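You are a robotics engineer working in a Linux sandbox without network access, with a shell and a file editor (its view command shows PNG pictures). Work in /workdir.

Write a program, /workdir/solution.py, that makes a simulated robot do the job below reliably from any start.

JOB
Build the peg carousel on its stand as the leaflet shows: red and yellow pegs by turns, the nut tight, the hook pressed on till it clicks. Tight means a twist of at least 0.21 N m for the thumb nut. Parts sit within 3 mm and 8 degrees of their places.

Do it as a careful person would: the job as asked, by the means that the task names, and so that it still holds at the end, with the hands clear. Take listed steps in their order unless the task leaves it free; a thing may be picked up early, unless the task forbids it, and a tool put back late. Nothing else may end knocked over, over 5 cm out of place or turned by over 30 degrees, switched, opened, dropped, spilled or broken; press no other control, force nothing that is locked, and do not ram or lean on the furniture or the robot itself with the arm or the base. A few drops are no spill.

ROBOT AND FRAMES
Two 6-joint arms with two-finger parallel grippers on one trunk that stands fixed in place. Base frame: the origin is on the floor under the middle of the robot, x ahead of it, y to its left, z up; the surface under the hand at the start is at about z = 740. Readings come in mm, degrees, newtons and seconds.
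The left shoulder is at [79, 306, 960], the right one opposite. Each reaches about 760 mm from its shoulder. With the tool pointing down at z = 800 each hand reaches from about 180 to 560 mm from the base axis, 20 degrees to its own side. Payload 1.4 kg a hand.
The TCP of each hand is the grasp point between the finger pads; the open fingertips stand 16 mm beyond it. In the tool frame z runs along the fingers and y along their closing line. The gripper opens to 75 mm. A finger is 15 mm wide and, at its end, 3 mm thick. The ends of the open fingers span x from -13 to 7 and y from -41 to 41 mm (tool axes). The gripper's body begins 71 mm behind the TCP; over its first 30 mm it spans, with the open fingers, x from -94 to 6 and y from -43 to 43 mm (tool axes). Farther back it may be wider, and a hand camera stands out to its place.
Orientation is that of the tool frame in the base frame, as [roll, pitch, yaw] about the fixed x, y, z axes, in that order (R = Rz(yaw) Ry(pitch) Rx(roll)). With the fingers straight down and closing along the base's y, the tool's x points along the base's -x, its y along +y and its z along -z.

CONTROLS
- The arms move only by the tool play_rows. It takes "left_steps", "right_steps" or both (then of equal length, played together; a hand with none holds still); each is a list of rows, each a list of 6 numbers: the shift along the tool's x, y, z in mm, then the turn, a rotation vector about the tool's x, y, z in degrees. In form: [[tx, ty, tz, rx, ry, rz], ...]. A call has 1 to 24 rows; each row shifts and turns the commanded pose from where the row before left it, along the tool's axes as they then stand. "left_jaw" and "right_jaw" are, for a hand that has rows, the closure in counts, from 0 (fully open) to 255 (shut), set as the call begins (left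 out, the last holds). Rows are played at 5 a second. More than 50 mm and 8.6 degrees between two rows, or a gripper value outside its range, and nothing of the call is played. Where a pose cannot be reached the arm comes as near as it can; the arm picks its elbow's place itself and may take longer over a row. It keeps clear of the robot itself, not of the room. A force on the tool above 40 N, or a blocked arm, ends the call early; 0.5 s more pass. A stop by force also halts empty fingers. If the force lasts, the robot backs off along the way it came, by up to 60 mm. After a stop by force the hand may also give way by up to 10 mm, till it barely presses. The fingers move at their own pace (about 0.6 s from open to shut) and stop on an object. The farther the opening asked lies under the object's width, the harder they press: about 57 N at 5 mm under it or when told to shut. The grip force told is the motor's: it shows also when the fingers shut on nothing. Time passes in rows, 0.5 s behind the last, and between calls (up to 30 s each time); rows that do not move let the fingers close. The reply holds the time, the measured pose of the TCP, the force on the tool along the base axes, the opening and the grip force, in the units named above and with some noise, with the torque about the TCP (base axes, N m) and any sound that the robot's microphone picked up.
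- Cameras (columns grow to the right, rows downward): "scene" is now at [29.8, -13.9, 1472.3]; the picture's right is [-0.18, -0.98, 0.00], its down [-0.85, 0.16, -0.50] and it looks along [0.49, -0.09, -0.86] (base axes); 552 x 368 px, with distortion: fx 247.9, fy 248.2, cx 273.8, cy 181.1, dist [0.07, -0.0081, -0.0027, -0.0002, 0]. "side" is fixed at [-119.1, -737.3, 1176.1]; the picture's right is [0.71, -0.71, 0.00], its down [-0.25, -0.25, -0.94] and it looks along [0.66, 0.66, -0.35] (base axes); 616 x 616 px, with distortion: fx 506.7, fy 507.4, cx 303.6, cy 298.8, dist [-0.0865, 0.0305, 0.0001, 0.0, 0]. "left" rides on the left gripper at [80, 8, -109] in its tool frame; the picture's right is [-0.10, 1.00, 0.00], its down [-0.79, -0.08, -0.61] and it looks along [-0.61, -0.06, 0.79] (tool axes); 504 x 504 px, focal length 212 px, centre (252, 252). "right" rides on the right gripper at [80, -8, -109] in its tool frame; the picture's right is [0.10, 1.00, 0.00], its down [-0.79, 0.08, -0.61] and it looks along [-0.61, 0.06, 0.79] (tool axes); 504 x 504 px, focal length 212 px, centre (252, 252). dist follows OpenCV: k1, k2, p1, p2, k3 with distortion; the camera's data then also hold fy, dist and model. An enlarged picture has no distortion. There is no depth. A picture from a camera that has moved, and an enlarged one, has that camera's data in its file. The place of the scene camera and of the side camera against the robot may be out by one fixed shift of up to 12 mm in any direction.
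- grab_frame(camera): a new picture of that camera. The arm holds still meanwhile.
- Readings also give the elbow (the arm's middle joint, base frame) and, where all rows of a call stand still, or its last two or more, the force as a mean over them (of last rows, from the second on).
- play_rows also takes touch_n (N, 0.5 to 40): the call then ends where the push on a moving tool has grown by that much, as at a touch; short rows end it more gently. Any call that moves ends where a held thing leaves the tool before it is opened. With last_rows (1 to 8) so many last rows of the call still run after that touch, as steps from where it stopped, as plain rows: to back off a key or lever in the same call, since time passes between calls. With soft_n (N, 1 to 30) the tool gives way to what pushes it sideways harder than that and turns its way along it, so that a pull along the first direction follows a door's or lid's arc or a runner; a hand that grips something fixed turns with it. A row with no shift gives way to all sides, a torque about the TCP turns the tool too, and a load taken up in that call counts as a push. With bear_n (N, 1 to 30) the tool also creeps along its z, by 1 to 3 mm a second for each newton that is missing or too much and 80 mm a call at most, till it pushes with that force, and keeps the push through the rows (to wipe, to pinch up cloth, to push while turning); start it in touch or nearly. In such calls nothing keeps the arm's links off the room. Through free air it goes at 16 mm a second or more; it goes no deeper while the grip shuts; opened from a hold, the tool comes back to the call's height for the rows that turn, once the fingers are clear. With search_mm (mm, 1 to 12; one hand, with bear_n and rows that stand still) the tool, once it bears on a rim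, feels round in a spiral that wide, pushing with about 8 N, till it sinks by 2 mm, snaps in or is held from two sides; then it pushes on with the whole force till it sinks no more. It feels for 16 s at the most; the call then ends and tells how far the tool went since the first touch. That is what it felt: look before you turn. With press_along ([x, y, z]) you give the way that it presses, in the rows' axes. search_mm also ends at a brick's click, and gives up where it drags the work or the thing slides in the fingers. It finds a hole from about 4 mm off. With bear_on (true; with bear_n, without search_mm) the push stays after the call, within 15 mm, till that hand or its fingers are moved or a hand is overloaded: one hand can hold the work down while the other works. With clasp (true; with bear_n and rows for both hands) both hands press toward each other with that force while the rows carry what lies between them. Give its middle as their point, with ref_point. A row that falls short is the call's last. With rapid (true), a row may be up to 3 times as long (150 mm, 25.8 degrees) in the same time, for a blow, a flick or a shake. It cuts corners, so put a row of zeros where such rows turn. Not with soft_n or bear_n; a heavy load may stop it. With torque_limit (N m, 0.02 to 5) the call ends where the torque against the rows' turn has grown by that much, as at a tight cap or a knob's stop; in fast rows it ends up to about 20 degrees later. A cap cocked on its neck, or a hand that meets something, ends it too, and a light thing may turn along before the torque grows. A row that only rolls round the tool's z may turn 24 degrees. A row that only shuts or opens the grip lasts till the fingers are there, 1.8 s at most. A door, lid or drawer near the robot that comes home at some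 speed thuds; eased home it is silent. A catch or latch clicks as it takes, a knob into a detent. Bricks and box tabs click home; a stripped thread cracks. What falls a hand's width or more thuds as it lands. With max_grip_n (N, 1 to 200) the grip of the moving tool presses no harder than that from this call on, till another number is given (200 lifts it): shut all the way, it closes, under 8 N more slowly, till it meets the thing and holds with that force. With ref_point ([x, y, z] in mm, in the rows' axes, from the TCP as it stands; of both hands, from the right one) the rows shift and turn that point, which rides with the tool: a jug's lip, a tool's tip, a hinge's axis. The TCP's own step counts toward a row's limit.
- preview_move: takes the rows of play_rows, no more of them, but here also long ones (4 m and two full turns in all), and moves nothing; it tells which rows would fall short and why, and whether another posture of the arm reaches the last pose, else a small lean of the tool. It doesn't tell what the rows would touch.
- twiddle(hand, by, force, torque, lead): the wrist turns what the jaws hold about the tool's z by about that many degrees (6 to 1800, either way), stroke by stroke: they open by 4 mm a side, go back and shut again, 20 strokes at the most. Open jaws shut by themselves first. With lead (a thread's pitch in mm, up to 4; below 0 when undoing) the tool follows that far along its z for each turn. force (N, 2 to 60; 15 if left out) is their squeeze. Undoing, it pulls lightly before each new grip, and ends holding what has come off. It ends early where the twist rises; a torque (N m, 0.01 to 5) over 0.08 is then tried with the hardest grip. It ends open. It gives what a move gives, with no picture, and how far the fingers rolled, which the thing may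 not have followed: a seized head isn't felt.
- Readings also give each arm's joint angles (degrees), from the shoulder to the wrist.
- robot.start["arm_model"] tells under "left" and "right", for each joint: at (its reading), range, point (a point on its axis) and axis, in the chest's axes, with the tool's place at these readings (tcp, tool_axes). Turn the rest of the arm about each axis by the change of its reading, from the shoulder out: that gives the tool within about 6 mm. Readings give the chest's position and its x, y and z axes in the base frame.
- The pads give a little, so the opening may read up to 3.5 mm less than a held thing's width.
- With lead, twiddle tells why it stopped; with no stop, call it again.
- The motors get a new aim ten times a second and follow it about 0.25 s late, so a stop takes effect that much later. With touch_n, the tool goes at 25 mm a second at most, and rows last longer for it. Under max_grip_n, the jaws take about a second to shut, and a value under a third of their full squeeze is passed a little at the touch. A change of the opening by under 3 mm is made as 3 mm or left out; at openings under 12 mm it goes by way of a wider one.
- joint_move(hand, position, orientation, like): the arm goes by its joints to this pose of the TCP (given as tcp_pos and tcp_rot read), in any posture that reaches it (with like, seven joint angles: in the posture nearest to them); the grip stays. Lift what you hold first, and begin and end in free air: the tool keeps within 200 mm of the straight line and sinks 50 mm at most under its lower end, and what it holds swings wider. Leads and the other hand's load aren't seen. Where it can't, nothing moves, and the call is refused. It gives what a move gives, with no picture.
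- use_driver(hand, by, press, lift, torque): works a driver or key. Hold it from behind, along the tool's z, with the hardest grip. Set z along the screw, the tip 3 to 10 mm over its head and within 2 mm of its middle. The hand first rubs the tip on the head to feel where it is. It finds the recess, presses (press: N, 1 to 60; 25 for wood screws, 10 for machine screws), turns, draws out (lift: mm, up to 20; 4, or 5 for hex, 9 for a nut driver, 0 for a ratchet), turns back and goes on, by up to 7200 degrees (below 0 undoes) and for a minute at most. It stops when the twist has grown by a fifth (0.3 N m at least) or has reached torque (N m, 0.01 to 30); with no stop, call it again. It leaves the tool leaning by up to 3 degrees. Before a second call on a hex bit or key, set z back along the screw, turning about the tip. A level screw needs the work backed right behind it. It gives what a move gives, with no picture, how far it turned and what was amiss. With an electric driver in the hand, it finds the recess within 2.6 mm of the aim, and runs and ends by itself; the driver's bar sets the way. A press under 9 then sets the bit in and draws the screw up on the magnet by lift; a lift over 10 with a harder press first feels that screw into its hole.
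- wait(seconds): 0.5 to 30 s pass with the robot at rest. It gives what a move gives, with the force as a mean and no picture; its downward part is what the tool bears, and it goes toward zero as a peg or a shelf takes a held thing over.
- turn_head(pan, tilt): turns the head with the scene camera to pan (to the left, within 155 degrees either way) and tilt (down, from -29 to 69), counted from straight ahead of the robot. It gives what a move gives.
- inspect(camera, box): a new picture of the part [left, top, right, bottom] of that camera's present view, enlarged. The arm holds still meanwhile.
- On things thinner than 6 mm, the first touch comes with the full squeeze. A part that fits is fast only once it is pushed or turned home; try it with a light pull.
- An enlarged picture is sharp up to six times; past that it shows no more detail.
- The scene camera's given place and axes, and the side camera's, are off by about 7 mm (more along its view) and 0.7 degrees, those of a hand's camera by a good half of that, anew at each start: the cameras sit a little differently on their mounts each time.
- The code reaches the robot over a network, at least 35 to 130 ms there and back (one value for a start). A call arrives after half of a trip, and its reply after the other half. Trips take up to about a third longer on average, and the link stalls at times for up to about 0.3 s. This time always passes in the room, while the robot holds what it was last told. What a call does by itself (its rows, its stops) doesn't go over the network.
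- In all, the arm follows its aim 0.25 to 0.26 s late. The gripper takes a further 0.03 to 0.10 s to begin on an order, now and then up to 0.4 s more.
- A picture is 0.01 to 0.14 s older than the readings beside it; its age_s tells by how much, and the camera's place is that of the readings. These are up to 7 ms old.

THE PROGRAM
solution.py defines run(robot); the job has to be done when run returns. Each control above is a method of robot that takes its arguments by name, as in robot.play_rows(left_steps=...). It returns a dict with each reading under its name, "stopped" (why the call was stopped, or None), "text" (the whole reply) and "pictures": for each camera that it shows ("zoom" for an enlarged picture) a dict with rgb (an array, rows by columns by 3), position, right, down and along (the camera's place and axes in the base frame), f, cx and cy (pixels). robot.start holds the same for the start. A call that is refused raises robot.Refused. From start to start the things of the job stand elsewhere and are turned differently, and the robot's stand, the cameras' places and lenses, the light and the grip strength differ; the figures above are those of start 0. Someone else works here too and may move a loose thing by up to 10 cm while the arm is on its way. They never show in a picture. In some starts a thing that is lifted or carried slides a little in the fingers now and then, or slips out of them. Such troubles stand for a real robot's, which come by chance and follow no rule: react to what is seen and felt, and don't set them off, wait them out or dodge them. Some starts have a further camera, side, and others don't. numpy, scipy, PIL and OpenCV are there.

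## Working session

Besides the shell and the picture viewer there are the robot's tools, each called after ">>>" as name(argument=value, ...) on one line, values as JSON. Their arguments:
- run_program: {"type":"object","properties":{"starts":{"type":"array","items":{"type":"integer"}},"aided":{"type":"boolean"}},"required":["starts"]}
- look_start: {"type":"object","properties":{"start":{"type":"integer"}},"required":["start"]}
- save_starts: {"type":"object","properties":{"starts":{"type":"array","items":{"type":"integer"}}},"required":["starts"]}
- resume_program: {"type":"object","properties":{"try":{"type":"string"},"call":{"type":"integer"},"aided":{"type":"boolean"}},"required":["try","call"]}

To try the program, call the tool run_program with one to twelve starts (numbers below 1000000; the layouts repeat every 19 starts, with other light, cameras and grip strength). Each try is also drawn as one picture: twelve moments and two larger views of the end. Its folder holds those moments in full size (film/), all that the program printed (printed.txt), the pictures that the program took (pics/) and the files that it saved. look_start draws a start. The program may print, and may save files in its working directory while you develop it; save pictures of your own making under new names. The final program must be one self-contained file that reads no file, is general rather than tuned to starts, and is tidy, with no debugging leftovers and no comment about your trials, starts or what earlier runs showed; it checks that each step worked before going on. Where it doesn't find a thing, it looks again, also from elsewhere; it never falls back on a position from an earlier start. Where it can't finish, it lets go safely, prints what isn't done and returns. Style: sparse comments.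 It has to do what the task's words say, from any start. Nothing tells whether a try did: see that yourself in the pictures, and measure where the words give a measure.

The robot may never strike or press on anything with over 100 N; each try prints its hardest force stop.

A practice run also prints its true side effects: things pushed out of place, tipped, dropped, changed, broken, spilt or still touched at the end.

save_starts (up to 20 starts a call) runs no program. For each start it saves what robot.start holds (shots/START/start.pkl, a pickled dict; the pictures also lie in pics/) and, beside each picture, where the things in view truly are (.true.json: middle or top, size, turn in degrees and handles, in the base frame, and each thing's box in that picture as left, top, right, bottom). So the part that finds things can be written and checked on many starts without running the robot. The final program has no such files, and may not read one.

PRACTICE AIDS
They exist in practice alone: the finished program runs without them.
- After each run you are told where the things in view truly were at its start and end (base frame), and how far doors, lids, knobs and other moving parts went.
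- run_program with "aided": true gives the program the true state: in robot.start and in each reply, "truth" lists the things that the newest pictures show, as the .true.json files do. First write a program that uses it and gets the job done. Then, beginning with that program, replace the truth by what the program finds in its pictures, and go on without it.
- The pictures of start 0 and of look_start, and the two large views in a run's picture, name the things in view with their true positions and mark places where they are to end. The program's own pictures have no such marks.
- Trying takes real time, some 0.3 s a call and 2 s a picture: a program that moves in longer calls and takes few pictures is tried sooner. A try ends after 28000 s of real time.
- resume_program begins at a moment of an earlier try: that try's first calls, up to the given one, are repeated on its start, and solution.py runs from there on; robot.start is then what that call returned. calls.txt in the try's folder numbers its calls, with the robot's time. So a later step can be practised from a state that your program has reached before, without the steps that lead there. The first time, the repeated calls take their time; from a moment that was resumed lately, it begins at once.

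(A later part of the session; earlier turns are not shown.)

```bash
cd /workdir; cat src/b_solid.py src/c_model.py src/d_vision.py
```

```text
# ---------------------------------------------------------------- shapes made of convex pieces

TEAL, RED, YELLOW, WHITE, BLACK, WOOD, MAT, DARK, PLAIN = range(9)


class Solid:
    """A convex piece: its bounding planes and its edges, each with the normals of its two faces."""

    def __init__(self, points, colour, crease=35.0, drawn=True):
        self.points, self.colour, self.drawn = np.asarray(points, float), colour, drawn
        hull = ConvexHull(self.points)
        eq = hull.equations
        self.planes = eq[np.unique(np.round(eq, 4), axis=0, return_index=True)[1]]
        self.low, self.high = self.points.min(0), self.points.max(0)
        self.centre = (self.low + self.high) / 2
        self.radius = np.linalg.norm(self.points - self.centre, axis=1).max()
        self.edges = []
        for f, (corners, neighbours) in enumerate(zip(hull.simplices, hull.neighbors)):
            for k, g in enumerate(neighbours):
                cos = eq[f, :3] @ eq[g, :3]
                if g > f and cos < 0.99999:
                    self.edges.append((*np.delete(corners, k), eq[f, :3], eq[g, :3], cos < np.cos(np.radians(crease))))

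    def depth(self, P):
        """Distance outside the piece (a lower bound); below 0 inside."""
        return (P @ self.planes[:, :3].T + self.planes[:, 3]).max(-1)

    def hides(self, P, eye, grow=0.0, skip=0.6):
        """Whether the piece lies between each point and the eye."""
        ray = eye - P
        length = np.linalg.norm(ray, axis=1)
        ray = ray / length[:, None]
        to_centre = self.centre - P
        t = np.clip((to_centre * ray).sum(1), 0, length)
        near = np.flatnonzero(np.linalg.norm(to_centre - ray * t[:, None], axis=1) < self.radius + 2 * max(grow, 0))
        hidden = np.zeros(len(P), bool)
        if len(near):
            out = P[near] @ self.planes[:, :3].T + self.planes[:, 3] - grow
            rate = ray[near] @ self.planes[:, :3].T
            rate[np.abs(rate) < 1e-9] = 1e-9
            hit = -out / rate
            enter = np.where(rate < 0, hit, skip).max(1)
            leave = np.where(rate > 0, hit, length[near, None]).min(1)
            hidden[near] = leave > np.maximum(enter, skip)
        return hidden


class Shape:
    """Convex pieces and outlines drawn on them, with points spread along all edges."""

    def __init__(self, solids, outlines=(), step=1.5):
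        self.solids = solids
        corners, edges = [], []
        for n, s in enumerate(solids):
            base = sum(map(len, corners))
            corners.append(s.points)
            if s.drawn:
                edges += [(base + i, base + j, a, b, sharp, s.colour, n) for i, j, a, b, sharp in s.edges]
        for ring, colour in outlines:
            base = sum(map(len, corners))
            corners.append(ring)
            normal = unit(np.cross(ring[1] - ring[0], ring[2] - ring[1]))
            edges += [(base + i, base + (i + 1) % len(ring), normal, normal, True, colour, -1) for i in range(len(ring))]
        self.corners = np.concatenate(corners)
        i, j, n1, n2, sharp, colour, owner = (np.array(v) for v in zip(*edges))
        length = np.linalg.norm(self.corners[j] - self.corners[i], axis=1)
        count = np.maximum(1, np.round(length / np.maximum(step, np.minimum(length / 40, 3 * step)))).astype(int)
        e = np.repeat(np.arange(len(i)), count)
        t = (np.arange(len(e)) - np.repeat(np.cumsum(count) - count, count) + 0.5) / count[e]
        P = self.corners[i[e]] * (1 - t[:, None]) + self.corners[j[e]] * t[:, None]
        keep = np.ones(len(P), bool)
        for n, s in enumerate(solids):
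            near = np.flatnonzero((P > s.low - 0.1).all(1) & (P < s.high + 0.1).all(1) & (owner[e] != n))
            keep[near] &= s.depth(P[near]) > np.where(colour[e[near]] == s.colour, 0.05, -0.05)
        e, self.P, self.t = e[keep], P[keep], t[keep]
        self.i, self.j, self.n1, self.n2, self.sharp, self.colour = i[e], j[e], n1[e], n2[e], sharp[e], colour[e]
        self.tangent = unit(self.corners[self.j] - self.corners[self.i])
        self.spacing, self.flat = (length / count)[e], owner[e] < 0
        self.outward = np.where(self.flat[:, None], np.cross(self.tangent, self.n1), unit(self.n1 + self.n2))
        self.low, self.high = self.corners.min(0), self.corners.max(0)
        self.centre = (self.low + self.high) / 2
        self.radius = np.linalg.norm(self.corners - self.centre, axis=1).max()

    def hides(self, P, eye, grow=0.0):
        hidden = np.zeros(len(P), bool)
        for s in self.solids:
            hidden |= s.hides(P, eye, grow)
        return hidden


def block(x, y, z):
    return np.array([[a, b, c] for a in x for b in y for c in z], float)


def circle(radius, z, sides=24, phase=0.0, at=(0, 0)):
    a = np.radians(phase + np.arange(sides) * 360 / sides)
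    return np.c_[at[0] + radius * np.cos(a), at[1] + radius * np.sin(a), np.full(sides, z)]


def lathe(profile, sides=24, phase=0.0, at=(0, 0)):
    """Corner points of a round piece from its (radius, height) pairs."""
    return np.concatenate([circle(r, z, sides, phase, at) for r, z in profile])


def rectangle(x, y, z):
    return np.array([[x[0], y[0], z], [x[1], y[0], z], [x[1], y[1], z], [x[0], y[1], z]], float)


def rounded_block(x, y, z, r):
    """A block with its edges bevelled in two steps."""
    low, high = np.array([x[0], y[0], z[0]]) + r, np.array([x[1], y[1], z[1]]) - r
    ways = unit([[1, 0, 0], [0, 1, 0], [0, 0, 1], [1, 1, 0], [1, 0, 1], [0, 1, 1]])
    return np.concatenate([np.where(s > 0, high, low) + r * ways * s for s in block(*[(-1, 1)] * 3)])


def wire(path, radius, colour):
    """A round wire along a path of (y, z) points."""
    path = np.c_[np.zeros(len(path)), path]
    way = unit(np.diff(path, axis=0))
    way = unit(np.r_[way[:1], way[:-1] + way[1:], way[-1:]])
    a = np.radians(np.arange(12) * 30.0)[:, None]
    rings = [p + radius * (np.cos(a) * EX + np.sin(a) * np.cross(w, EX)) for p, w in zip(path, way)]
    return [Solid(np.r_[a, b], colour, crease=120) for a, b in zip(rings, rings[1:])]


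# ---------------------------------------------------------------- the kit (mm)
# Kit frame: on the mat's top under the stud, x toward the leaflet, z up.

TABLE_Z, MAT_X, MAT_Y = -9.0, (-185.9, 141.8), (-387.5, 387.5)
HUB_TOP, STUD_TOP, SOCKET_RADIUS = 61.5, 111.5, 29.0
RACK_X, RACK_Y, RACK_TOP = (-55.0, -125.0), (-355.0, -185.0), 55.7
SPOKES = [30 + 60 * k for k in range(6)]
HEX = 1 / np.cos(np.pi / 6)


def make_stand():
    wood = [lathe([(49.5 * HEX, 36), (49.5 * HEX, 45.5)], 6), lathe([(25, 0), (25, 36)]),
            lathe([(3.55, 0), (3.55, 7.1)], 12, at=(20, -200))]
    for a in SPOKES:
        wood += [lathe([(7, 0), (7, 61)], 20, at=(rot(EZ, a) @ EX * 92)[:2]),
                 block((44.4, 49.5), (-17, 17), (45.5, 53.5)) @ rot(EZ, a).T]
    wood += [block((-154.5, 115), (y - 4, y + 4), (0, 12.9)) for y in (240.1, 295.1)]
    for x in RACK_X:
        wood += [block((x + s * 6.7, x + s * 11), RACK_Y, (47.3, RACK_TOP)) for s in (-1, 1)]
        wood += [block((x - 10.6, x + 10.6), (y, y + s * 8), (0, 47.3)) for y, s in zip(RACK_Y, (1, -1))]
    return Shape([Solid(p, WOOD) for p in wood], [(rectangle(MAT_X, MAT_Y, 0), MAT)], step=2)


def make_hub():
    sockets = [(rectangle((20.8, 37.2), (-4.2, 4.2), HUB_TOP) @ rot(EZ, a).T, PLAIN) for a in SPOKES]
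    stud = lathe([(4.9, HUB_TOP), (4.9, STUD_TOP - 1.3), (3.9, STUD_TOP)])
    return Shape([Solid(lathe([(43 * HEX, 45.5), (43 * HEX, HUB_TOP)], 6), TEAL), Solid(stud, WHITE, crease=60)],
                 sockets, step=1)


def make_arm():
    """x runs from the tab's middle to the eye, z = 0 is the bar's underside."""
    tab = np.r_[block((-7.7, 7.7), (-3.9, 3.9), (-9.6, 0)), rectangle((-6.9, 6.9), (-3.1, 3.1), -10.4)]
    return Shape([Solid(rounded_block((-10, 82.6), (-6, 6), (0, 11.6), 0.8), WHITE, crease=50),
                  Solid(tab, WHITE, crease=50), Solid(block((104.8, 109), (-6, 6), (0, 8)), WHITE),
                  *(Solid(block((80, 109), (s * 6, s * 10.8), (0, 8)), WHITE) for s in (-1, 1))], step=1)


def make_peg(colour):
    """z = 0 is the head's underside; the legs are wide along x."""
    legs = np.concatenate([rectangle((-a, a), (-b, b), z) for a, b, z in
                           ((8.5, 5, 0), (8.5, 5, -20), (7.5, 5, -40.5), (3.6, 3.6, -50.2))])
    return Shape([Solid(rounded_block((-8.5, 8.5), (-10.5, 10.5), (0, 14), 1.7), colour, crease=50),
                  Solid(legs, colour)], step=1)


def make_cover():
    return Shape([Solid(lathe([(46, 0), (46, 3.2)], 48), TEAL), Solid(lathe([(15, 3.2), (15, 15.3)], 32), TEAL)],
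                 [(circle(5.4, 15.3), PLAIN)], step=1)


def make_nut():
    return Shape([Solid(lathe([(14.5, 0), (14.5, 10.7)], 48), BLACK)], [(circle(6.14, 10.7), PLAIN)], step=0.7)


def make_hook():
    a = np.radians(np.linspace(-50, 200, 11))
    path = np.r_[[[0, 22.5], [0, 29.3]], np.c_[19.8 * np.cos(a), 55.1 + 19.8 * np.sin(a)]]
    return Shape([Solid(lathe([(10, 0), (10, 17.5), (5, 22.5)]), TEAL)] + wire(path, 3.65, TEAL),
                 [(circle(5.4, 0)[::-1], PLAIN)], step=1)


STAND, HUB = make_stand(), make_hub()
SHAPES = {'arm': make_arm(), 'red': make_peg(RED), 'yellow': make_peg(YELLOW), 'cover': make_cover(),
          'nut': make_nut(), 'hook': make_hook()}


# ---------------------------------------------------------------- the gripper (tool frame)

def make_finger(side):
    """One finger with its pad at y = 0."""
    rows = [(TIP, 7, -5, 0, 2.8), (-11, 6.7, -28, 0.4, 7.8), (-41, 6.5, -64, 5, 20.5)]
    rings = [rectangle((a, b), (side * c, side * d), z) for z, a, b, c, d in rows]
    rings.append(block((6.5, -94), (side * 5, side * 25), (-49, -62)))
    return Shape([Solid(np.r_[a, b], DARK, drawn=n < 2) for n, (a, b) in enumerate(zip(rings, rings[1:]))])


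TIP = 15.6
FINGERS = {side: make_finger(side) for side in (-1, 1)}
PALM = Shape([Solid(block((-90, 7), (-43, 43), (-86, -59)), DARK),
              Solid(lathe([(32, -215), (32, -86)], 12, at=(-44, 0)), DARK)])
CAMERA = Shape([Solid(block((-13, 13), (-21, 21), (-28, 0)) @ rot(EY, -37.6).T + [80, 0, -109], DARK),
                Solid(np.r_[block((-20, -10), (-14, 14), (-135, -105)), block((85, 95), (-14, 14), (-140, -118))], DARK)])


def gripper_bodies(T, width):
    return [(PALM, T)] + [(FINGERS[s], T @ pose(None, [0, s * width / 2, 0])) for s in (-1, 1)]


# ---------------------------------------------------------------- pictures and edge fitting

def ramp(x, zero, one):
    return np.clip((x - zero) / (one - zero), 0, 1)


def camera_pose(picture):
    u, _, vt = np.linalg.svd(np.c_[picture['right'], picture['down'], picture['along']])
    return pose(u @ vt, picture['position'])


class View:
    """A picture without distortion, with its camera's pose T in the kit frame."""

    def __init__(self, picture, T, gains=(1, 1, 1), blind=()):
        self.rgb, self.f, self.T, self.blind = picture['rgb'], picture['f'], T, list(blind)
        self.c = np.array([picture['cx'], picture['cy']]) - 0.5
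        self.h, self.w = self.rgb.shape[:2]
        self.image = cv2.GaussianBlur(self.rgb.astype(np.float32), (0, 0), 0.7)
        self.balance(gains)

    def balance(self, gains):
        self.gains, self.maps = np.asarray(gains, np.float32), {}

    def project(self, C):
        return self.f * C[..., :2] / np.maximum(C[..., 2:], 1.0) + self.c

    def pixel(self, P):
        return self.project(apply(inv(self.T), P))

    def inside(self, uv, margin=3):
        return (uv > margin).all(-1) & (uv[..., 0] < self.w - 1 - margin) & (uv[..., 1] < self.h - 1 - margin)

    def ray(self, uv):
        d = (np.asarray(uv, float) - self.c) / self.f
        return np.concatenate([d, np.ones(d.shape[:-1] + (1,))], -1) @ self.T[:3, :3].T

    def on_plane(self, uv, z):
        d = self.ray(uv)
        return self.T[:3, 3] + d * ((z - self.T[2, 3]) / np.minimum(d[..., 2:], -1e-3))

    def mat_colours(self):
        """The colours at a grid of places on the mat that no hand hides."""
        P = np.array([[x, y, 0] for x in np.linspace(*MAT_X, 42)[2:-2] for y in np.linspace(*MAT_Y, 90)[2:-2]])
        C = apply(inv(self.T), P)
        C = C[(C[:, 2] > 30) & self.inside(self.project(C))]
        C = C[~self.blocked(C)]
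        u, v = np.round(self.project(C)).astype(int).T
        colours = self.image[v, u]
        return colours[np.ptp(colours * self.gains, axis=1) < 0.27 * colours.max(1)]

    def blocked(self, C, grow=1.5):
        """Which points (camera frame) the things that ride with the camera hide."""
        hidden = np.zeros(len(C), bool)
        for shape, M in self.blind:
            Mi = inv(M)
            hidden |= shape.hides(apply(Mi, C), Mi[:3, 3], grow)
        return hidden

    def share(self, colour):
        """How much each pixel looks like a material, from 0 to 1."""
        if 'hsv' not in self.maps:
            clipped = ramp(self.image.min(2, keepdims=True), 215, 250)
            hsv = cv2.cvtColor(self.image * (self.gains + (1 - self.gains) * clipped), cv2.COLOR_RGB2HSV)
            mat = self.mat_colours()
            level = np.percentile(mat.mean(1), 45) if len(mat) > 12 else 115.0
            self.maps['hsv'] = hsv[..., 0], hsv[..., 1], hsv[..., 2], level
        if colour not in self.maps:
            h, s, v, level = self.maps['hsv']
            neutral = ramp(s, 0.24, 0.14)
            self.maps[colour] = {
                TEAL: lambda: ramp(np.abs(h - 182), 38, 26) * ramp(s, 0.2, 0.42),
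                RED: lambda: ramp(np.abs(wrap(h)), 17, 11) * ramp(s, 0.3, 0.5),
                YELLOW: lambda: ramp(h, 38, 43) * ramp(h + 50 * s, 65, 72) * ramp(h, 80, 70) * ramp(s, 0.19, 0.26),
                WOOD: lambda: ramp(h, 14, 22) * ramp(h + 50 * s, 72, 65) * ramp(s + ramp(v, 190, 225) * 0.1, 0.2, 0.3),
                WHITE: lambda: ramp(s - ramp(v, 1.6 * level, 2 * level) * 0.03, 0.135, 0.085)
                * ramp(v, min(1.15 * level, 200), min(1.45 * level, 230)),
                BLACK: lambda: ramp(s, 0.45, 0.3) * (0.75 * ramp(v / level, 0.92, 0.68) + 0.25 * ramp(v / level, 0.5, 0.38)),
                DARK: lambda: ramp(s, 0.45, 0.3) * ramp(v, 1.1 * level, 0.8 * level),
                MAT: lambda: neutral * ramp(v, 1.5 * level, 1.25 * level),
                PLAIN: lambda: np.ones_like(v),
            }[colour]().astype(np.float32)
        return self.maps[colour]

    def shaded(self, colour):
        """This view with a material's test relaxed for faces that the light doesn't reach."""
        share, view = self.share(colour), copy.copy(self)
        _, s, v, _ = self.maps['hsv']
        shade = 0.5 * ramp(s, 0.3, 0.2) * ramp(v, 45, 70) if colour == WHITE else 0.8 * ramp(v, 55, 35)
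        view.maps = {**self.maps, colour: np.maximum(share, shade).astype(np.float32)}
        return view


def sample(image, uv):
    uv = uv.astype(np.float32)
    return cv2.remap(image, uv[..., 0], uv[..., 1], cv2.INTER_LINEAR, borderMode=cv2.BORDER_REPLICATE)


def visible_edges(view, shape, T, others=(), most=500):
    """Indices of the shape's edge points that the view should show, and which of them are on its outline."""
    M = inv(view.T) @ T
    eye = inv(M)[:3, 3]
    ray = unit(eye - shape.P)
    a, b = (ray * shape.n1).sum(1), (ray * shape.n2).sum(1)
    rim = (a * b < 0) | (shape.flat & (shape.colour == MAT))
    C = apply(M, shape.P)
    k = np.flatnonzero(((a * b < 0) | (shape.sharp & (a > 0.08) & (b > 0.08))) & (C[:, 2] > 25)
                       & view.inside(view.project(C)))
    seen = np.minimum(shape.spacing[k] * view.f / C[k, 2] * np.linalg.norm(np.cross(ray[k], shape.tangent[k]), axis=1), 6)
    k = k[np.diff(np.floor(np.cumsum(seen) / max(2.0, seen.sum() / (1.4 * most))), prepend=0) > 0]
    k = k[~shape.hides(shape.P[k], eye, -0.05)]
    k = k[~view.blocked(C[k])]
    for other, To in others:
        N = inv(To) @ T
        P, e = apply(N, shape.P[k]), apply(N, eye)
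        if len(k) and near_segment(other.centre, P.mean(0), e) < other.radius + np.ptp(P, axis=0).max():
            k = k[~other.hides(P, e, 0.0 if other in (STAND, HUB) else 0.3)]
    return k, rim[k]


def near_segment(p, a, b):
    t = np.clip((p - a) @ (b - a) / max((b - a) @ (b - a), 1e-9), 0, 1)
    return np.linalg.norm(a + t * (b - a) - p)


class Matches:
    """For edge points of a shape, the likeliest picture edges across them."""

    def __init__(self, view, shape, T, seen, reach):
        k, self.rim = seen
        self.view, self.P, self.reach = view, shape.P[k], reach
        self.empty = len(k) < 4
        if self.empty:
            return
        M = inv(view.T) @ T
        self.uv = view.project(apply(M, self.P))
        t = unit(view.project(apply(M, self.P + 0.1 * shape.tangent[k])) - self.uv)
        n = np.c_[-t[:, 1], t[:, 0]]
        out = view.project(apply(M, self.P + 0.1 * shape.outward[k])) - self.uv
        self.n = n * np.where((out * n).sum(1) < 0, -1, 1)[:, None]
        step = max(0.5, reach / 16)
        pad = int(np.ceil(2.5 / step))
        s = np.arange(-round(reach / step) - pad, round(reach / step) + pad + 1) * step
        line = self.uv[:, None] + self.n[:, None] * s[:, None]
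        profile = sum(sample(view.image, line + o * t[:, None]) for o in (-1.5, 0, 1.5)) / 3
        w = max(1, round(1 / step))
        slope = np.linalg.norm(np.roll(profile, -w, 1) - np.roll(profile, w, 1), axis=2) / 2
        slope *= np.clip(125 / (profile.mean(2) + 10), 1, 2.2)
        like = np.ones_like(slope)
        for colour in np.unique(shape.colour[k]):
            rows = shape.colour[k] == colour
            like[rows] = sample(view.share(colour), line[rows])
        inner, outer = np.roll(like, pad, 1), np.roll(like, -pad, 1)
        fits = np.where(self.rim[:, None], (0.12 + 0.88 * inner) * (1 - 0.55 * outer), 0.7 * (0.1 + 0.9 * inner * outer))
        before, after = np.roll(slope, 1, 1), np.roll(slope, -1, 1)
        strength = fits * ramp(slope, 2.5, 12) * (0.6 + 0.4 * ramp(slope, 12, 45)) * ((slope >= before) & (slope > after))
        strength[:, :pad] = strength[:, -pad:] = 0
        place = s + step * np.clip(0.5 * (before - after) / np.minimum(before - 2 * slope + after, -1e-6), -1, 1)
        best = np.argsort(-strength * np.exp(-0.5 * (s / reach) ** 2), axis=1)[:, :3]
        self.offsets, self.strengths = np.take_along_axis(place, best, 1), np.take_along_axis(strength, best, 1)

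    def residuals(self, M, scale):
        """Points in the camera frame, their pixel gradients, residuals and weights for the camera-from-shape pose M."""
        C = apply(M, self.P)
        d = self.offsets - ((self.view.project(C) - self.uv) * self.n).sum(1)[:, None]
        w = self.strengths / (1 + (d / scale) ** 2) ** 2
        best = w.argmax(1)[:, None]
        g = self.view.f * self.n / C[:, 2:]
        g = np.c_[g, -(g * C[:, :2]).sum(1) / C[:, 2]]
        return C, g, np.take_along_axis(d, best, 1)[:, 0], np.take_along_axis(w, best, 1)[:, 0]

    def tally(self, M):
        """How many outline points there are, and how many outline and inner points have an edge close by."""
        if self.empty:
            return np.zeros(3)
        met = np.minimum(self.residuals(M, 1.5)[3] / 0.4, 1)
        return np.array([self.rim.sum(), met[self.rim].sum(), met[~self.rim].sum()])


def spread(shift, turn, axes=np.eye(3)):
    """Information matrix of independent errors in place (mm) and turn (degrees) along some axes."""
    R = np.kron(np.eye(2), axes[:3, :3])
    return R @ np.diag(1 / np.r_[np.broadcast_to(shift, 3), np.broadcast_to(turn, 3)].astype(float) ** 2) @ R.T


def nudged(T, x, pivot):
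    return shifted(turned(T, from_vec(x)[:3, :3], pivot), x[:3])


def offset_from(T, T0, point):
    """Shift of a point of T and turn, against T0, in the outer frame's axes."""
    return np.r_[apply(T, point) - apply(T0, point), to_vec(T @ inv(T0))[3:]]


def solve_pose(groups, T, point, priors, scales, edge_error):
    """Gauss-Newton on a pose T. groups(T) yields matches, their camera-from-shape pose, the camera's pose and a sign."""
    H = np.eye(6) * 1e-6
    for scale in scales:
        pivot = apply(T, point)
        H, b = np.eye(6) * 1e-6, np.zeros(6)
        for T0, info in priors:
            H, b = H + info, b - info @ offset_from(T, T0, point)
        for m, M, camera, sign in groups(T):
            if m.empty:
                continue
            C, g, d, w = m.residuals(M, scale)
            g = sign * g @ camera[:3, :3].T
            J = np.c_[g, np.radians(np.cross(apply(camera, C) - pivot, g))]
            w = w / (edge_error * max(scale, 0.8)) ** 2
            H, b = H + J.T @ (J * w[:, None]), b + J.T @ (w * d)
        T = nudged(T, np.linalg.solve(H, b), pivot)
    return T, H


def scales_for(reach):
    return np.maximum(np.array([0.8, 0.6, 0.4, 0.3, 0.25]) * reach, 0.7)


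def fit_body(views, shape, T, priors, reaches, others=()):
    """Fit a shape's pose to views. Returns the pose, its information matrix and the support of outline and inner edges."""
    for reach in reaches:
        found = [Matches(v, shape, T, visible_edges(v, shape, T, others, 300), reach) for v in views]
        T, H = solve_pose(lambda X: [(m, inv(m.view.T) @ X, m.view.T, 1) for m in found],
                          T, shape.centre, priors, scales_for(reach), 3.0)
    tally = sum(m.tally(inv(m.view.T) @ T) for m in found)
    return T, H, tally[1:] / max(tally[0], 12)


def fit_camera(view, bodies, others, point, priors, reaches):
    """Fit a view's camera pose to bodies of known pose. Returns its information matrix and the edge support."""
    for reach in reaches:
        found = [(Matches(view, s, T, visible_edges(view, s, T, [b for b in bodies if b[0] is not s] + list(others),
                                                    700 if s is STAND else 250), reach), T) for s, T in bodies]
        view.T, H = solve_pose(lambda X: [(m, inv(X) @ T, X, -1) for m, T in found],
                               view.T, point, priors, scales_for(reach), 3.0)
    tally = sum(m.tally(inv(view.T) @ T) for m, T in found)
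    return H, tally[1] / max(tally[0], 1), tally[0]


def silhouette(view, shape, T, origin=(0, 0), size=None, scale=1.0):
    """The shape's mask in a window of the view."""
    mask = np.zeros(size or (view.h, view.w), np.uint8)
    M = inv(view.T) @ T
    for s in shape.solids:
        C = apply(M, s.points)
        if C[:, 2].min() > 5:
            uv = (view.project(C) + 0.5 - origin) * scale - 0.5
            cv2.fillConvexPoly(mask, cv2.convexHull(np.round(np.clip(uv, -4000, 4000) * 8).astype(np.int32)), 1, shift=3)
    return mask
```

```bash
cd /workdir; cat src/i_see.py src/j_skill.py
```

```text
# ---------------------------------------------------------------- looking and moving

PARK = {hand: np.array([side * 95, -10, 105, 80, 0, 0.0]) for hand, side in zip(HANDS, (1, -1))}
LIFTS = [np.zeros(6)] + [a * np.array(v) for a in (5, 10, 16, 24, 34) for v in ((0, -1, 0, 0.6, 0, 0), (0, -1.9, 1.5, 0.4, 0, 0))]


class Trouble(Exception):
    """A step didn't work out."""


def ease(s):
    s = np.clip(s, 0, 1)
    return s * s * (3 - 2 * s)


class Worker:
    """Surveys the table, looks with the hands and moves them about."""

    def __init__(self, robot):
        self.rig = Rig(robot)
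        self.arms = self.rig.arms
        self.world = self.planner = self.scene = None
        self.rng = np.random.default_rng(1)

    def begin(self):
        for hand, arm in self.arms.items():
            arm.follow(np.linspace(arm.q, PARK[hand], 17)[1:])
        for pan, tilt in ((0, 57), (20, 52), (-20, 52), (0, 45), (0, 65)):
            self.rig.call('turn_head', pan=pan, tilt=tilt)
            height, width = self.rig.robot.start['pictures']['scene']['rgb'].shape[:2]
            self.frame = np.array([width, height])
            wide = self.rig.picture('scene', [0, 0, width, height])
            kit = find_kit(wide, 749.0)
            if kit is not None:
                break
        else:
            raise Trouble('the stand was not found')
        self.rig.kit = kit
        self.scene = View(wide, inv(kit) @ camera_pose(wide))
        white_balance(self.scene)
        self.survey()
        for arm in self.arms.values():
            self.calibrate(arm)

    def scene_view(self):
        """An enlarged picture of the whole work area from the head."""
        wide = self.rig.picture('scene', [0, 0, *self.frame])
        uv = View(wide, self.scene.T).pixel(block(WORK_X, WORK_Y, (TABLE_Z, 80)))
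        low, high, tile = np.maximum(uv.min(0), 0), np.minimum(uv.max(0), self.frame), np.array([120, 80])
        counts = np.ceil((high - low - tile) / (tile - 15)).astype(int) + 1
        corners = [np.linspace(a, b, n).astype(int) for a, b, n in zip(low, high - tile, counts)]
        tiles = [self.rig.picture('scene', [x, y, x + tile[0], y + tile[1]]) for x in corners[0] for y in corners[1]]
        view = View(mosaic(wide, tiles), self.scene.T, self.scene.gains)
        white_balance(view)
        others = self.world.bodies()[2:] if self.world else []
        fit_camera(view, [(STAND, STILL)], others, inv(view.T)[:3, 3], [(view.T, spread(8, 1))], [10, 6, 3, 2, 2])
        self.scene = view
        return view

    def survey(self):
        """Park the hands, check what is built and find all loose parts."""
        for arm in self.arms.values():
            self.park(arm)
        view = self.scene_view()
        clutter, hidden = find_clutter(view)
        if self.world is None:
            self.world = World(self.rig.kit, clutter)
            self.planner = Planner(self.arms, self.world)
        world, before = self.world, self.world.parts
        world.parts = [p for p in before if p.place]
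        self.fit_hub([view], [8, 4, 2])
        world.parts = [p for p in world.parts if self.sits([view], p)]
        hidden |= ~area_mask(view, WORK_X, WORK_Y, (TABLE_Z, 40))
        for kind, count in COUNTS.items():
            found = find_parts(view, kind, count - sum(p.kind == kind for p in world.parts), world.bodies(), hidden)
            for part in found:
                for old in before:
                    if old.kind == kind and not old.place and np.linalg.norm(apply(old.lay, old.shape.centre) - part.centre) < 25:
                        part.moves, part.failed = old.moves, old.failed
            world.parts += found
        note('survey', [(p.kind, p.centre.round().tolist()) for p in world.parts if not p.place], view=view, bodies=world.bodies())  #DBG

    def sits(self, views, part):
        """Whether a part that was put in its place is seen there."""
        px = window(views[0], part.centre, 1)[2]
        T, _, support = fit_body(views, part.shape, part.T, [(part.T, spread(1.5, 3))],
                                 np.clip(np.array([4, 2]) * px, 2.5, 16), self.world.bodies(part))
        off = offset_from(T, part.T, part.shape.centre)
        note('sits', part.place, off, support)  #DBG
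        return support[0] > 0.35 and np.linalg.norm(off[:3]) < 4.5

    def refit(self, part, views, info):
        """Fit a part's pose anew, if the views show it well enough."""
        px = window(views[-1], part.centre, 1)[2]
        T, _, support = fit_body(views, part.shape, part.T, [(part.T, info)],
                                 np.clip(np.array([4, 2, 1]) * px, 2.5, 20), self.world.bodies(part))
        note('refit', part.kind, support, offset_from(T, part.T, part.shape.centre), view=views[-1], bodies=[(part.shape, T)])  #DBG
        if support[0] > 0.4:
            part.T = T
        return support[0] > 0.4

    def fit_hub(self, views, reaches):
        world = self.world
        others = [b for b in world.bodies() if b[0] is not HUB]
        T, _, support = fit_body(views, HUB, world.hub, [(STILL, spread([1.5, 1.5, 0.05], [0.05, 0.05, 4]))], reaches, others)
        if support[0] > 0.4:
            world.move_hub(T)
        note('hub', to_vec(T), support)  #DBG

    # ---- hand cameras

    def hand_view(self, arm, box=None):
        bodies = gripper_bodies(STILL, arm.width)
        return View(self.rig.picture(arm.hand, box), arm.tool() @ arm.mount, arm.gains,
                    [(shape, inv(arm.mount) @ T) for shape, T in bodies])

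    def zoom(self, arm, wide, points, least=110):
        """An enlarged picture of some points that a wide one shows."""
        uv = np.clip(wide.pixel(points), 0, wide.w)
        size = int(np.clip(np.ptp(uv, axis=0).max() + 16, least, wide.w))
        corner = np.clip((uv.min(0) + uv.max(0) - size) / 2, 0, wide.w - size).astype(int)
        return self.hand_view(arm, [*corner, *(corner + size)])

    def look(self, arm):
        """A wide picture from a hand. The stand in it tells where the hand truly is."""
        kit, world = self.rig.kit, self.world
        covariance = arm.cal.expect(arm.q, kit)
        view = self.hand_view(arm)
        arm.gains = white_balance(view)
        expected, sigma = view.T, np.sqrt(np.diag(covariance))
        doubt = view.f * (np.linalg.norm(sigma[:3]) / 200 + np.radians(np.linalg.norm(sigma[3:])))
        reaches = [r for r in (22, 14, 9) if r < 2 * doubt] + [6, 4, 2.5]
        blind = view.blind
        view.blind = blind + ([(arm.held.shape, inv(arm.grip @ arm.mount))] if arm.held else [])
        other, best = self.arms[OTHER[arm.hand]], (0.0, None, None)
        hiding = [p.body for p in world.loose()] + gripper_bodies(other.tool(), other.width)
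        for attempt in range(14 if doubt > 12 else 5):
            if attempt == 1:
                covariance = arm.cal.expect(arm.q, kit, 2.0)
            jolt = self.rng.multivariate_normal(np.zeros(6), covariance) * (attempt > 1) * (1 + 0.05 * attempt)
            view.T = nudged(expected, jolt, arm.tool()[:3, 3])
            info, support, count = fit_camera(view, world.built(), hiding, inv(arm.mount)[:3, 3],
                                              [(expected, np.linalg.inv(covariance))], reaches if attempt == 0 else [16, 10, 6, 4, 2.5])
            if count > 40 and support > best[0] - 0.02 * (attempt == 1):
                best = (support, view.T, info)
            if best[0] > 0.68 or (count < 30 and doubt < 12):
                break
        view.located = best[0] > 0.5
        if view.located:
            arm.cal.learn(arm.q, kit, best[1] @ inv(arm.mount), best[2])
        view.T, view.blind = arm.tool() @ arm.mount, blind
        note('look', arm.hand, 'sup %.2f n %d tries %d doubt %.0f' % (best[0], count, attempt, doubt), offset_from(view.T, expected, inv(arm.mount)[:3, 3]), view=view, bodies=world.bodies())  #DBG
        return view

    def fit_mount(self, arm):
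        """Find the camera's place on the hand from the fingers in its picture."""
        view = self.hand_view(arm, [162, 162, 342, 342])
        view.T, view.blind = arm.mount, []
        view.maps[DARK] = ramp(view.image.mean(2), *(np.percentile(view.image.mean(2), [60, 8]) @ [[0.7, 0.3], [0.3, 0.7]])).astype(np.float32)
        fingers = gripper_bodies(STILL, arm.width)[1:]
        _, support, _ = fit_camera(view, fingers, [], ORIGIN, [(arm.mount, spread([2.5, 2.5, 5], 0.3, arm.mount))], [32, 24, 14, 8, 4, 3])
        note('mount', arm.hand, to_vec(inv(arm.mount) @ view.T), '%.2f' % support, view=view, bodies=fingers)  #DBG
        if support > 0.7:
            arm.mount = view.T
        return support > 0.7

    def outlook(self, arm, spot, distance, tilt, roll=0.0):
        """The joints at which a hand's camera looks at a spot, or None."""
        way = spot - apply(inv(self.rig.kit), ARM_BASE[arm.hand])
        R = rot(EZ, np.degrees(np.arctan2(way[1], way[0]))) @ rot(EY, -tilt) @ DOWN @ rot(EZ, roll)
        q, margin = arm.joints(pose(R, spot - R @ arm.mount[:3, 2] * distance))
        return q if margin > 3 and self.room(arm, q[None])[0] > 14 else None

    def calibrate(self, arm):
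        side = 1 if arm.hand == 'left' else -1
        if arm.width < 74:
            arm.jaw(75)
        for x, y, tilt in ((-70, 510, -5), (-120, 500, -15), (20, 520, 0), (-70, 560, 10), (190, 250, 5)):
            q = self.outlook(arm, np.array([x, side * y, TABLE_Z]), 190, tilt)
            if q is not None:
                self.travel(arm, q)
                if self.fit_mount(arm):
                    break
        located = 0
        for y, distance, tilt, roll in ((40, 230, 5, 0), (130, 190, 25, 60), (130, 190, 10, -60), (0, 170, 30, 0), (200, 200, 0, 0), (0, 260, 15, 0)):
            q = self.outlook(arm, np.array([-30, side * y, 40]), distance, tilt, roll)
            if q is not None and located < 3:
                self.travel(arm, q)
                located += self.look(arm).located
        if not located:
            raise Trouble(f'the {arm.hand} camera does not find the stand')
        self.park(arm)

    # ---- free motion

    def room(self, arm, path):
        """The room that a hand and its load have at joint positions."""
        T, cloud, other = arm.tool(path), self.world.cloud(), self.arms[OTHER[arm.hand]]
        cloud = np.r_[cloud, gripper_cloud(other.tool(), other.width)]
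        if other.held:
            cloud = np.r_[cloud, cloud_of([(other.held.shape, other.load())], 2.0)]
        room = [gripper_room(T, arm.width, cloud), floor_room(T, arm.width), self.world.wrist_room(arm.hand, path)]
        if arm.held:
            X = T @ inv(arm.grip)
            P = apply(X, arm.held.shape.corners)
            room += [part_room(arm.held.kind, X, cloud), (P[..., 2] - floor_height(P)).min(1)]
        return np.min(room, 0)

    def way(self, arm, start, goal):
        """The joint path with the least lift that has room, and by how much it falls short of that."""
        s = np.linspace(0, 1, 160)[:, None]
        best = (NEVER, None)
        for lift in LIFTS:
            along = ease((s - 0.12) / 0.76) if lift.any() else s
            path = start + (goal - start) * along + lift * ease(np.minimum(s, 1 - s) / 0.3)
            path = np.clip(path, np.minimum(LOW, np.minimum(start, goal)), np.maximum(HIGH, np.maximum(start, goal)))
            T = fk(arm.hand, path)
            step = to_vec(inv(T[:-1]) @ T[1:])
            length = np.r_[0, np.cumsum(np.maximum(np.linalg.norm(step[:, :3], axis=1), 5.5 * np.linalg.norm(step[:, 3:], axis=1)))]

            def at(distances):
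                return np.array([np.interp(distances, length, joint) for joint in path.T]).T

            d = np.linspace(0, length[-1], int(length[-1] / 12) + 2)
            room = self.room(arm, at(d))
            short = (np.minimum(14, np.minimum(room[0] + 0.2 * d, room[-1] + 0.2 * d[::-1]) - 1.5) - room).max()
            if short < best[0]:
                count = int(length[-1] / 30) + 3
                u = np.arange(1, count + 1) / count
                best = (short, at(length[-1] * (0.45 * u + 0.55 * ease(u))))
            if short <= 0:
                break
        return best

    def travel(self, arm, goal):
        if np.abs(goal - arm.q).max() < 0.3:
            return
        short, path = self.way(arm, arm.q, goal)
        for middle in ((0.0, 95.0, 60.0), (-20.0, 110.0, 60.0), (10.0, 60.0, 70.0)) if short > 0 else ():
            via = np.r_[(arm.q[0] + goal[0]) / 2, middle, 0, (arm.q[5] + goal[5]) / 2]
            first, second = self.way(arm, arm.q, via), self.way(arm, via, goal)
            if short > 0 and max(first[0], second[0]) < short and self.room(arm, via[None])[0] > 14:
                short, path = max(first[0], second[0]), np.r_[first[1], second[1]]
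        note('travel', arm.hand, len(path), '%.1f' % short, goal.round())  #DBG
        if short > 9:
            raise Trouble('no free way')
        stopped = arm.follow(np.r_[path, path[-1:]])
        if stopped:
            raise Trouble(stopped)

    def park(self, arm):
        if np.abs(arm.q - PARK[arm.hand]).max() > 4:
            self.travel(arm, PARK[arm.hand])


# ---------------------------------------------------------------- taking parts up and putting them down

GRIP_FORCE, DRAG_FORCE = 40, 4.0


def centred(grip, planned):
    """A grip as the closing fingers leave it: square to them and in their middle."""
    R = swing(grip[:3, 1], planned[:3, 1]) @ grip[:3, :3]
    return pose(R, grip[:3, 3] + planned[:3, 1] * (planned[:3, 1] @ (planned[:3, 3] - grip[:3, 3])))


def squared(grip):
    """The two grips that may come of closing on an arm's bar across its corners, with their grades."""
    middle, closing = SHAPES['arm'].solids[0].centre, grip[:3, 1]
    return [(turned(grip, swing(closing, axis * np.sign(axis @ closing)), middle), grade)
            for axis, grade in ((EY, SURE), (EZ, INTERIM))]


def nearest_twin(kind, T, like):
    """Of the poses that look the same as T, the one nearest to another."""
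    twins = {'arm': [0], 'hook': [0], 'red': [0, 180], 'yellow': [0, 180]}.get(kind, np.arange(360))
    twins = T @ pose(rot(EZ, np.array(twins, float)))
    return twins[np.einsum('nij,ij->n', twins[:, :3, :3], like[:3, :3]).argmax()]


class Handler(Worker):
    """Takes parts up, passes them on, slides them and puts them down."""

    def examine(self, arm, part):
        """Look closely at a loose part."""
        wide = self.look(arm)
        box = part.centre + block(*[(-0.7, 0.7)] * 3) * (part.shape.radius * 0.8 + 18)
        view = self.zoom(arm, wide, np.r_[box, apply(part.T, part.shape.corners)])
        others, colour = self.world.bodies(part), COLOURS[part.kind]
        alike = [(shape, T) for shape, T in others if (shape.colour == colour).any()]
        ignored = sum(silhouette(view, *body) for body in alike + [(shape, view.T @ T) for shape, T in view.blind]) > 0
        weight = evidence(view, colour, ignored)
        starts = [part.T] + guesses(view, part.kind, weight, part.centre)[:5]
        _, mean, support, found = best_pose(view, part.kind, weight, starts, others)
        note('examine', part.kind, 'mean %.2f sup %.2f' % (mean, support), offset_from(found.T, part.T, part.shape.centre), view=view, bodies=[found.body])  #DBG
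        if mean < 0.2 or support < 0.45:
            raise Trouble(f'a {part.kind} is not where it was')
        part.T = part.lay = nearest_twin(part.kind, found.T, part.T)

    def between_fingers(self, arm, part):
        """Whether a part still lies as it did, now that the open fingers stand round it."""
        view = self.hand_view(arm, [132, 132, 372, 372])
        others = self.world.bodies(part)
        shown, whole = (visible_edges(view, part.shape, part.T, hiding, 9999)[1].sum() for hiding in (others, ()))
        return shown < max(0.5 * whole, 12) or self.refit(part, [view], spread(1.5, 2))

    def approach(self, arm, T, opening):
        """Bring a hand to where it looks at a tool pose, with the other hand out of the way."""
        self.park(self.arms[OTHER[arm.hand]])
        if abs(arm.width - opening) > 5:
            arm.jaw(opening)
        self.travel(arm, arm.joints(backed(T, LOOK_BACK))[0])

    def close_on(self, arm, T, grasps, g, opening):
        """Shut the fingers on a part that is at pose T."""
        arm.jaw(0, GRIP_FORCE)
        note('grip', 'width %.1f of %.1f' % (arm.width, grasps.width[g]), offset_from(arm.tool(), T @ grasps.T[g], ORIGIN))  #DBG
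        if not -7 - 3 * (grasps.grade[g] == ROUGH) < arm.width - grasps.width[g] < 5 or arm.width < 3:
            arm.jaw(opening)
            arm.line(backed(arm.tool(), LOOK_BACK))
            raise Trouble('the fingers missed a part')
        arm.grip, arm.grade = centred(inv(T) @ arm.tool(), grasps.T[g]), grasps.grade[g]

    def pick(self, part, leg):
        """Take a part up. Returns False if it lies otherwise than the plan had it."""
        arm, grasps, cloud = self.arms[leg.hand], GRASPS[part.kind], self.world.cloud(part)
        grasp, width = grasps.T[leg.g], grasps.width[[leg.g]]
        planned = part.T @ grasp
        part.failed.append((leg.hand, grasp))
        self.approach(arm, planned, min(width[0] + 34, 75))
        self.examine(arm, part)
        T = part.T @ grasp
        T = shifted(T, EZ * np.clip(0.8 - floor_room(T[None], width + OPENINGS[0])[0], 0, 2.0))
        far, turn = gap(planned, T)
        (cost,), (opening,) = self.planner.access(T[None], width, cloud)
        lift, = self.planner.lifts(part, T[None], width, cloud)
        if far > 8 or turn > 12 or cost == NEVER or not lift.any() or arm.joints(T)[1] < 0:
            note('replan', '%.1f %.1f' % (far, turn), cost, lift)  #DBG
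            return False
        arm.jaw(opening)
        arm.line(backed(T, 30), step=8)
        arm.line(T, step=5)
        arm.settle(T, near=(1.0, 1.0, 0.8), lean=1.2, tries=6)
        if not self.between_fingers(arm, part):
            arm.line(backed(arm.tool(), LOOK_BACK), step=8)
            return False
        self.close_on(arm, part.T, grasps, leg.g, opening)
        arm.held, part.T, part.failed = part, None, []
        part.moves += 1
        if arm.line(shifted(arm.tool(), lift), step=5):
            raise Trouble(f'a {part.kind} does not come up')
        self.see_held(arm, [self.hand_view(arm)])
        return True

    def locate(self, views, shape, T, doubt, hiding):
        """Fit a part that may be well off a pose; hiding(T) tells what hides it. Returns the edge support and the pose."""
        views = [view.shaded(shape.solids[0].colour) for view in views]
        px = window(views[-1], apply(T, shape.centre), 1)[2]
        reaches, best = np.clip(np.array([6, 3, 1.5, 1]) * px, 2.5, 24), (-1.0, T)
        for attempt in range(16):
            jolt = self.rng.multivariate_normal(np.zeros(6), np.linalg.inv(doubt)) * (attempt > 0) * (1 + attempt / 10)
            X = nudged(T, jolt, apply(T, shape.centre))
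            for some in (reaches[:2], reaches[2:]):
                X, _, support = fit_body(views, shape, X, [(T, doubt / (1 + 3 * (attempt > 0)))], some, hiding(X))
            if support[0] > best[0] + 0.03:
                best = (support[0], X)
            if best[0] > 0.75 - attempt / 60:
                break
        return best

    def see_held(self, arm, views):
        """Find how the part sits in the fingers."""
        part, tool = arm.held, arm.tool()
        if arm.width < 3:
            raise Trouble(f'a {part.kind} slipped out')
        doubt = spread([2.5, 1.0, 2.5], [1.5, 6, 1.5], tool)
        if part.kind == 'hook':
            spin = np.r_[ORIGIN, 8 * arm.load()[:3, 2]]
            doubt = np.linalg.inv(np.linalg.inv(doubt) + np.outer(spin, spin))
        grips = squared(arm.grip) if arm.grade == ROUGH else [(arm.grip, arm.grade)]
        fits = [(*self.locate(views, part.shape, tool @ inv(grip), doubt, lambda _: ()), grade) for grip, grade in grips]
        support, T, grade = max(fits, key=lambda fit: fit[0])
        note('held', part.kind, ['%.2f' % f[0] for f in fits], to_vec(inv(tool) @ T @ arm.grip), view=views[-1], bodies=[(part.shape, T)])  #DBG
        if support > 0.35:
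            arm.grip, arm.grade = inv(T) @ tool, grade
        return support > 0.35

    def hand_over(self, giver, leg):
        """Pass the held part to the other hand, which is returned."""
        taker, part = self.arms[OTHER[giver.hand]], giver.held
        grasps, g = GRASPS[part.kind], leg.detail
        opening = grasps.width[g] + 14
        self.park(taker)
        self.travel(giver, giver.joints(leg.target @ giver.grip)[0])
        self.see_held(giver, [self.look(giver)])
        T = giver.load()
        taker.jaw(opening + 20)
        self.travel(taker, taker.joints(backed(T @ grasps.T[g], LOOK_BACK))[0])
        for back, doubt in ((22, spread(5, 3)), (0, spread(2, 2))):
            wide = self.look(taker) if back else self.hand_view(taker)
            near = self.zoom(taker, wide, apply(T, part.shape.corners[:, None] + block(*[(-10, 10)] * 3)).reshape(-1, 3))
            support, X = self.locate([near], part.shape, T, doubt, lambda X: gripper_bodies(X @ giver.grip, giver.width))
            note('offer', '%.2f' % support, offset_from(X, T, part.shape.centre), view=near, bodies=[(part.shape, X)] + gripper_bodies(X @ giver.grip, giver.width))  #DBG
            if support < 0.45:
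                taker.line(backed(taker.tool(), 30))
                raise Trouble('a hand does not see what the other offers')
            T = X
            taker.jaw(opening)
            taker.line(backed(T @ grasps.T[g], back), step=5)
        taker.settle(T @ grasps.T[g], near=(1.2, 1.2, 1.2), lean=1.5, tries=5)
        self.close_on(taker, T, grasps, g, opening)
        giver.jaw(giver.width + 12)
        giver.held, taker.held = None, part
        giver.line(backed(giver.tool(), LOOK_BACK), step=7)
        self.park(giver)
        self.see_held(taker, [self.hand_view(taker)])
        return taker

    def release(self, arm, T, place=None):
        part = arm.held
        arm.jaw(arm.width + 9)
        part.T, part.lay, part.place, arm.held = T, T, place, None
        arm.line(backed(arm.tool(), LOOK_BACK - 10), step=7)

    def put_down(self, arm, target):
        """Lay the held part on the mat."""
        self.park(self.arms[OTHER[arm.hand]])
        self.travel(arm, arm.joints(shifted(target, EZ * 25) @ arm.grip)[0])
        self.see_held(arm, [self.look(arm)])
        arm.line(shifted(target, EZ * 0.5) @ arm.grip, step=4)
        self.release(arm, target)

    def slide(self, part, hand, T, shift):
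        """Slide a part with the tips of the shut fingers, which first touch it at pose T."""
        arm, touch, pushing = self.arms[hand], inv(part.T) @ T, part.kind != 'cover'
        run_up = -RUN_UP * unit(shift) if pushing else 3 * EZ
        self.approach(arm, shifted(T, run_up), 40)
        self.examine(arm, part)
        moved = apply(part.T @ touch, TIP * EZ) - apply(T, TIP * EZ)
        if np.linalg.norm(moved) > (3 if pushing else 7):
            return
        # Between fixed things the fingers keep to their planned line.
        T = shifted(T, (moved @ unit(shift)) * unit(shift) if pushing else moved)
        arm.jaw(0, 10)
        arm.line(backed(shifted(T, run_up), 12), step=7)
        arm.line(shifted(T, run_up), step=4)
        arm.settle(shifted(T, run_up), TIP * EZ, near=(1.2, 1.2, 0.8), lean=1.5, tries=4)
        along = np.r_[np.zeros(3), np.linspace(0, 1, int(np.linalg.norm(shift) / 4) + 2)]
        path = arm.joints(shifted(np.array([T] * len(along)), along[:, None] * shift))[0]
        arm.follow([q + arm.lead(q, TIP * EZ, 0 if pushing else DRAG_FORCE * min(n / 3, 1)) for n, q in enumerate(path)],
                   free=False, touch_n=15)
        note('slid', offset_from(arm.tool(), shifted(T, shift), TIP * EZ), arm.force)  #DBG
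        arm.line(shifted(arm.tool(), -3 * unit(shift) if pushing else 6 * EZ), step=3)
        arm.line(backed(arm.tool(), LOOK_BACK), step=7)
        part.T = shifted(part.T, shift)
        self.survey()
```

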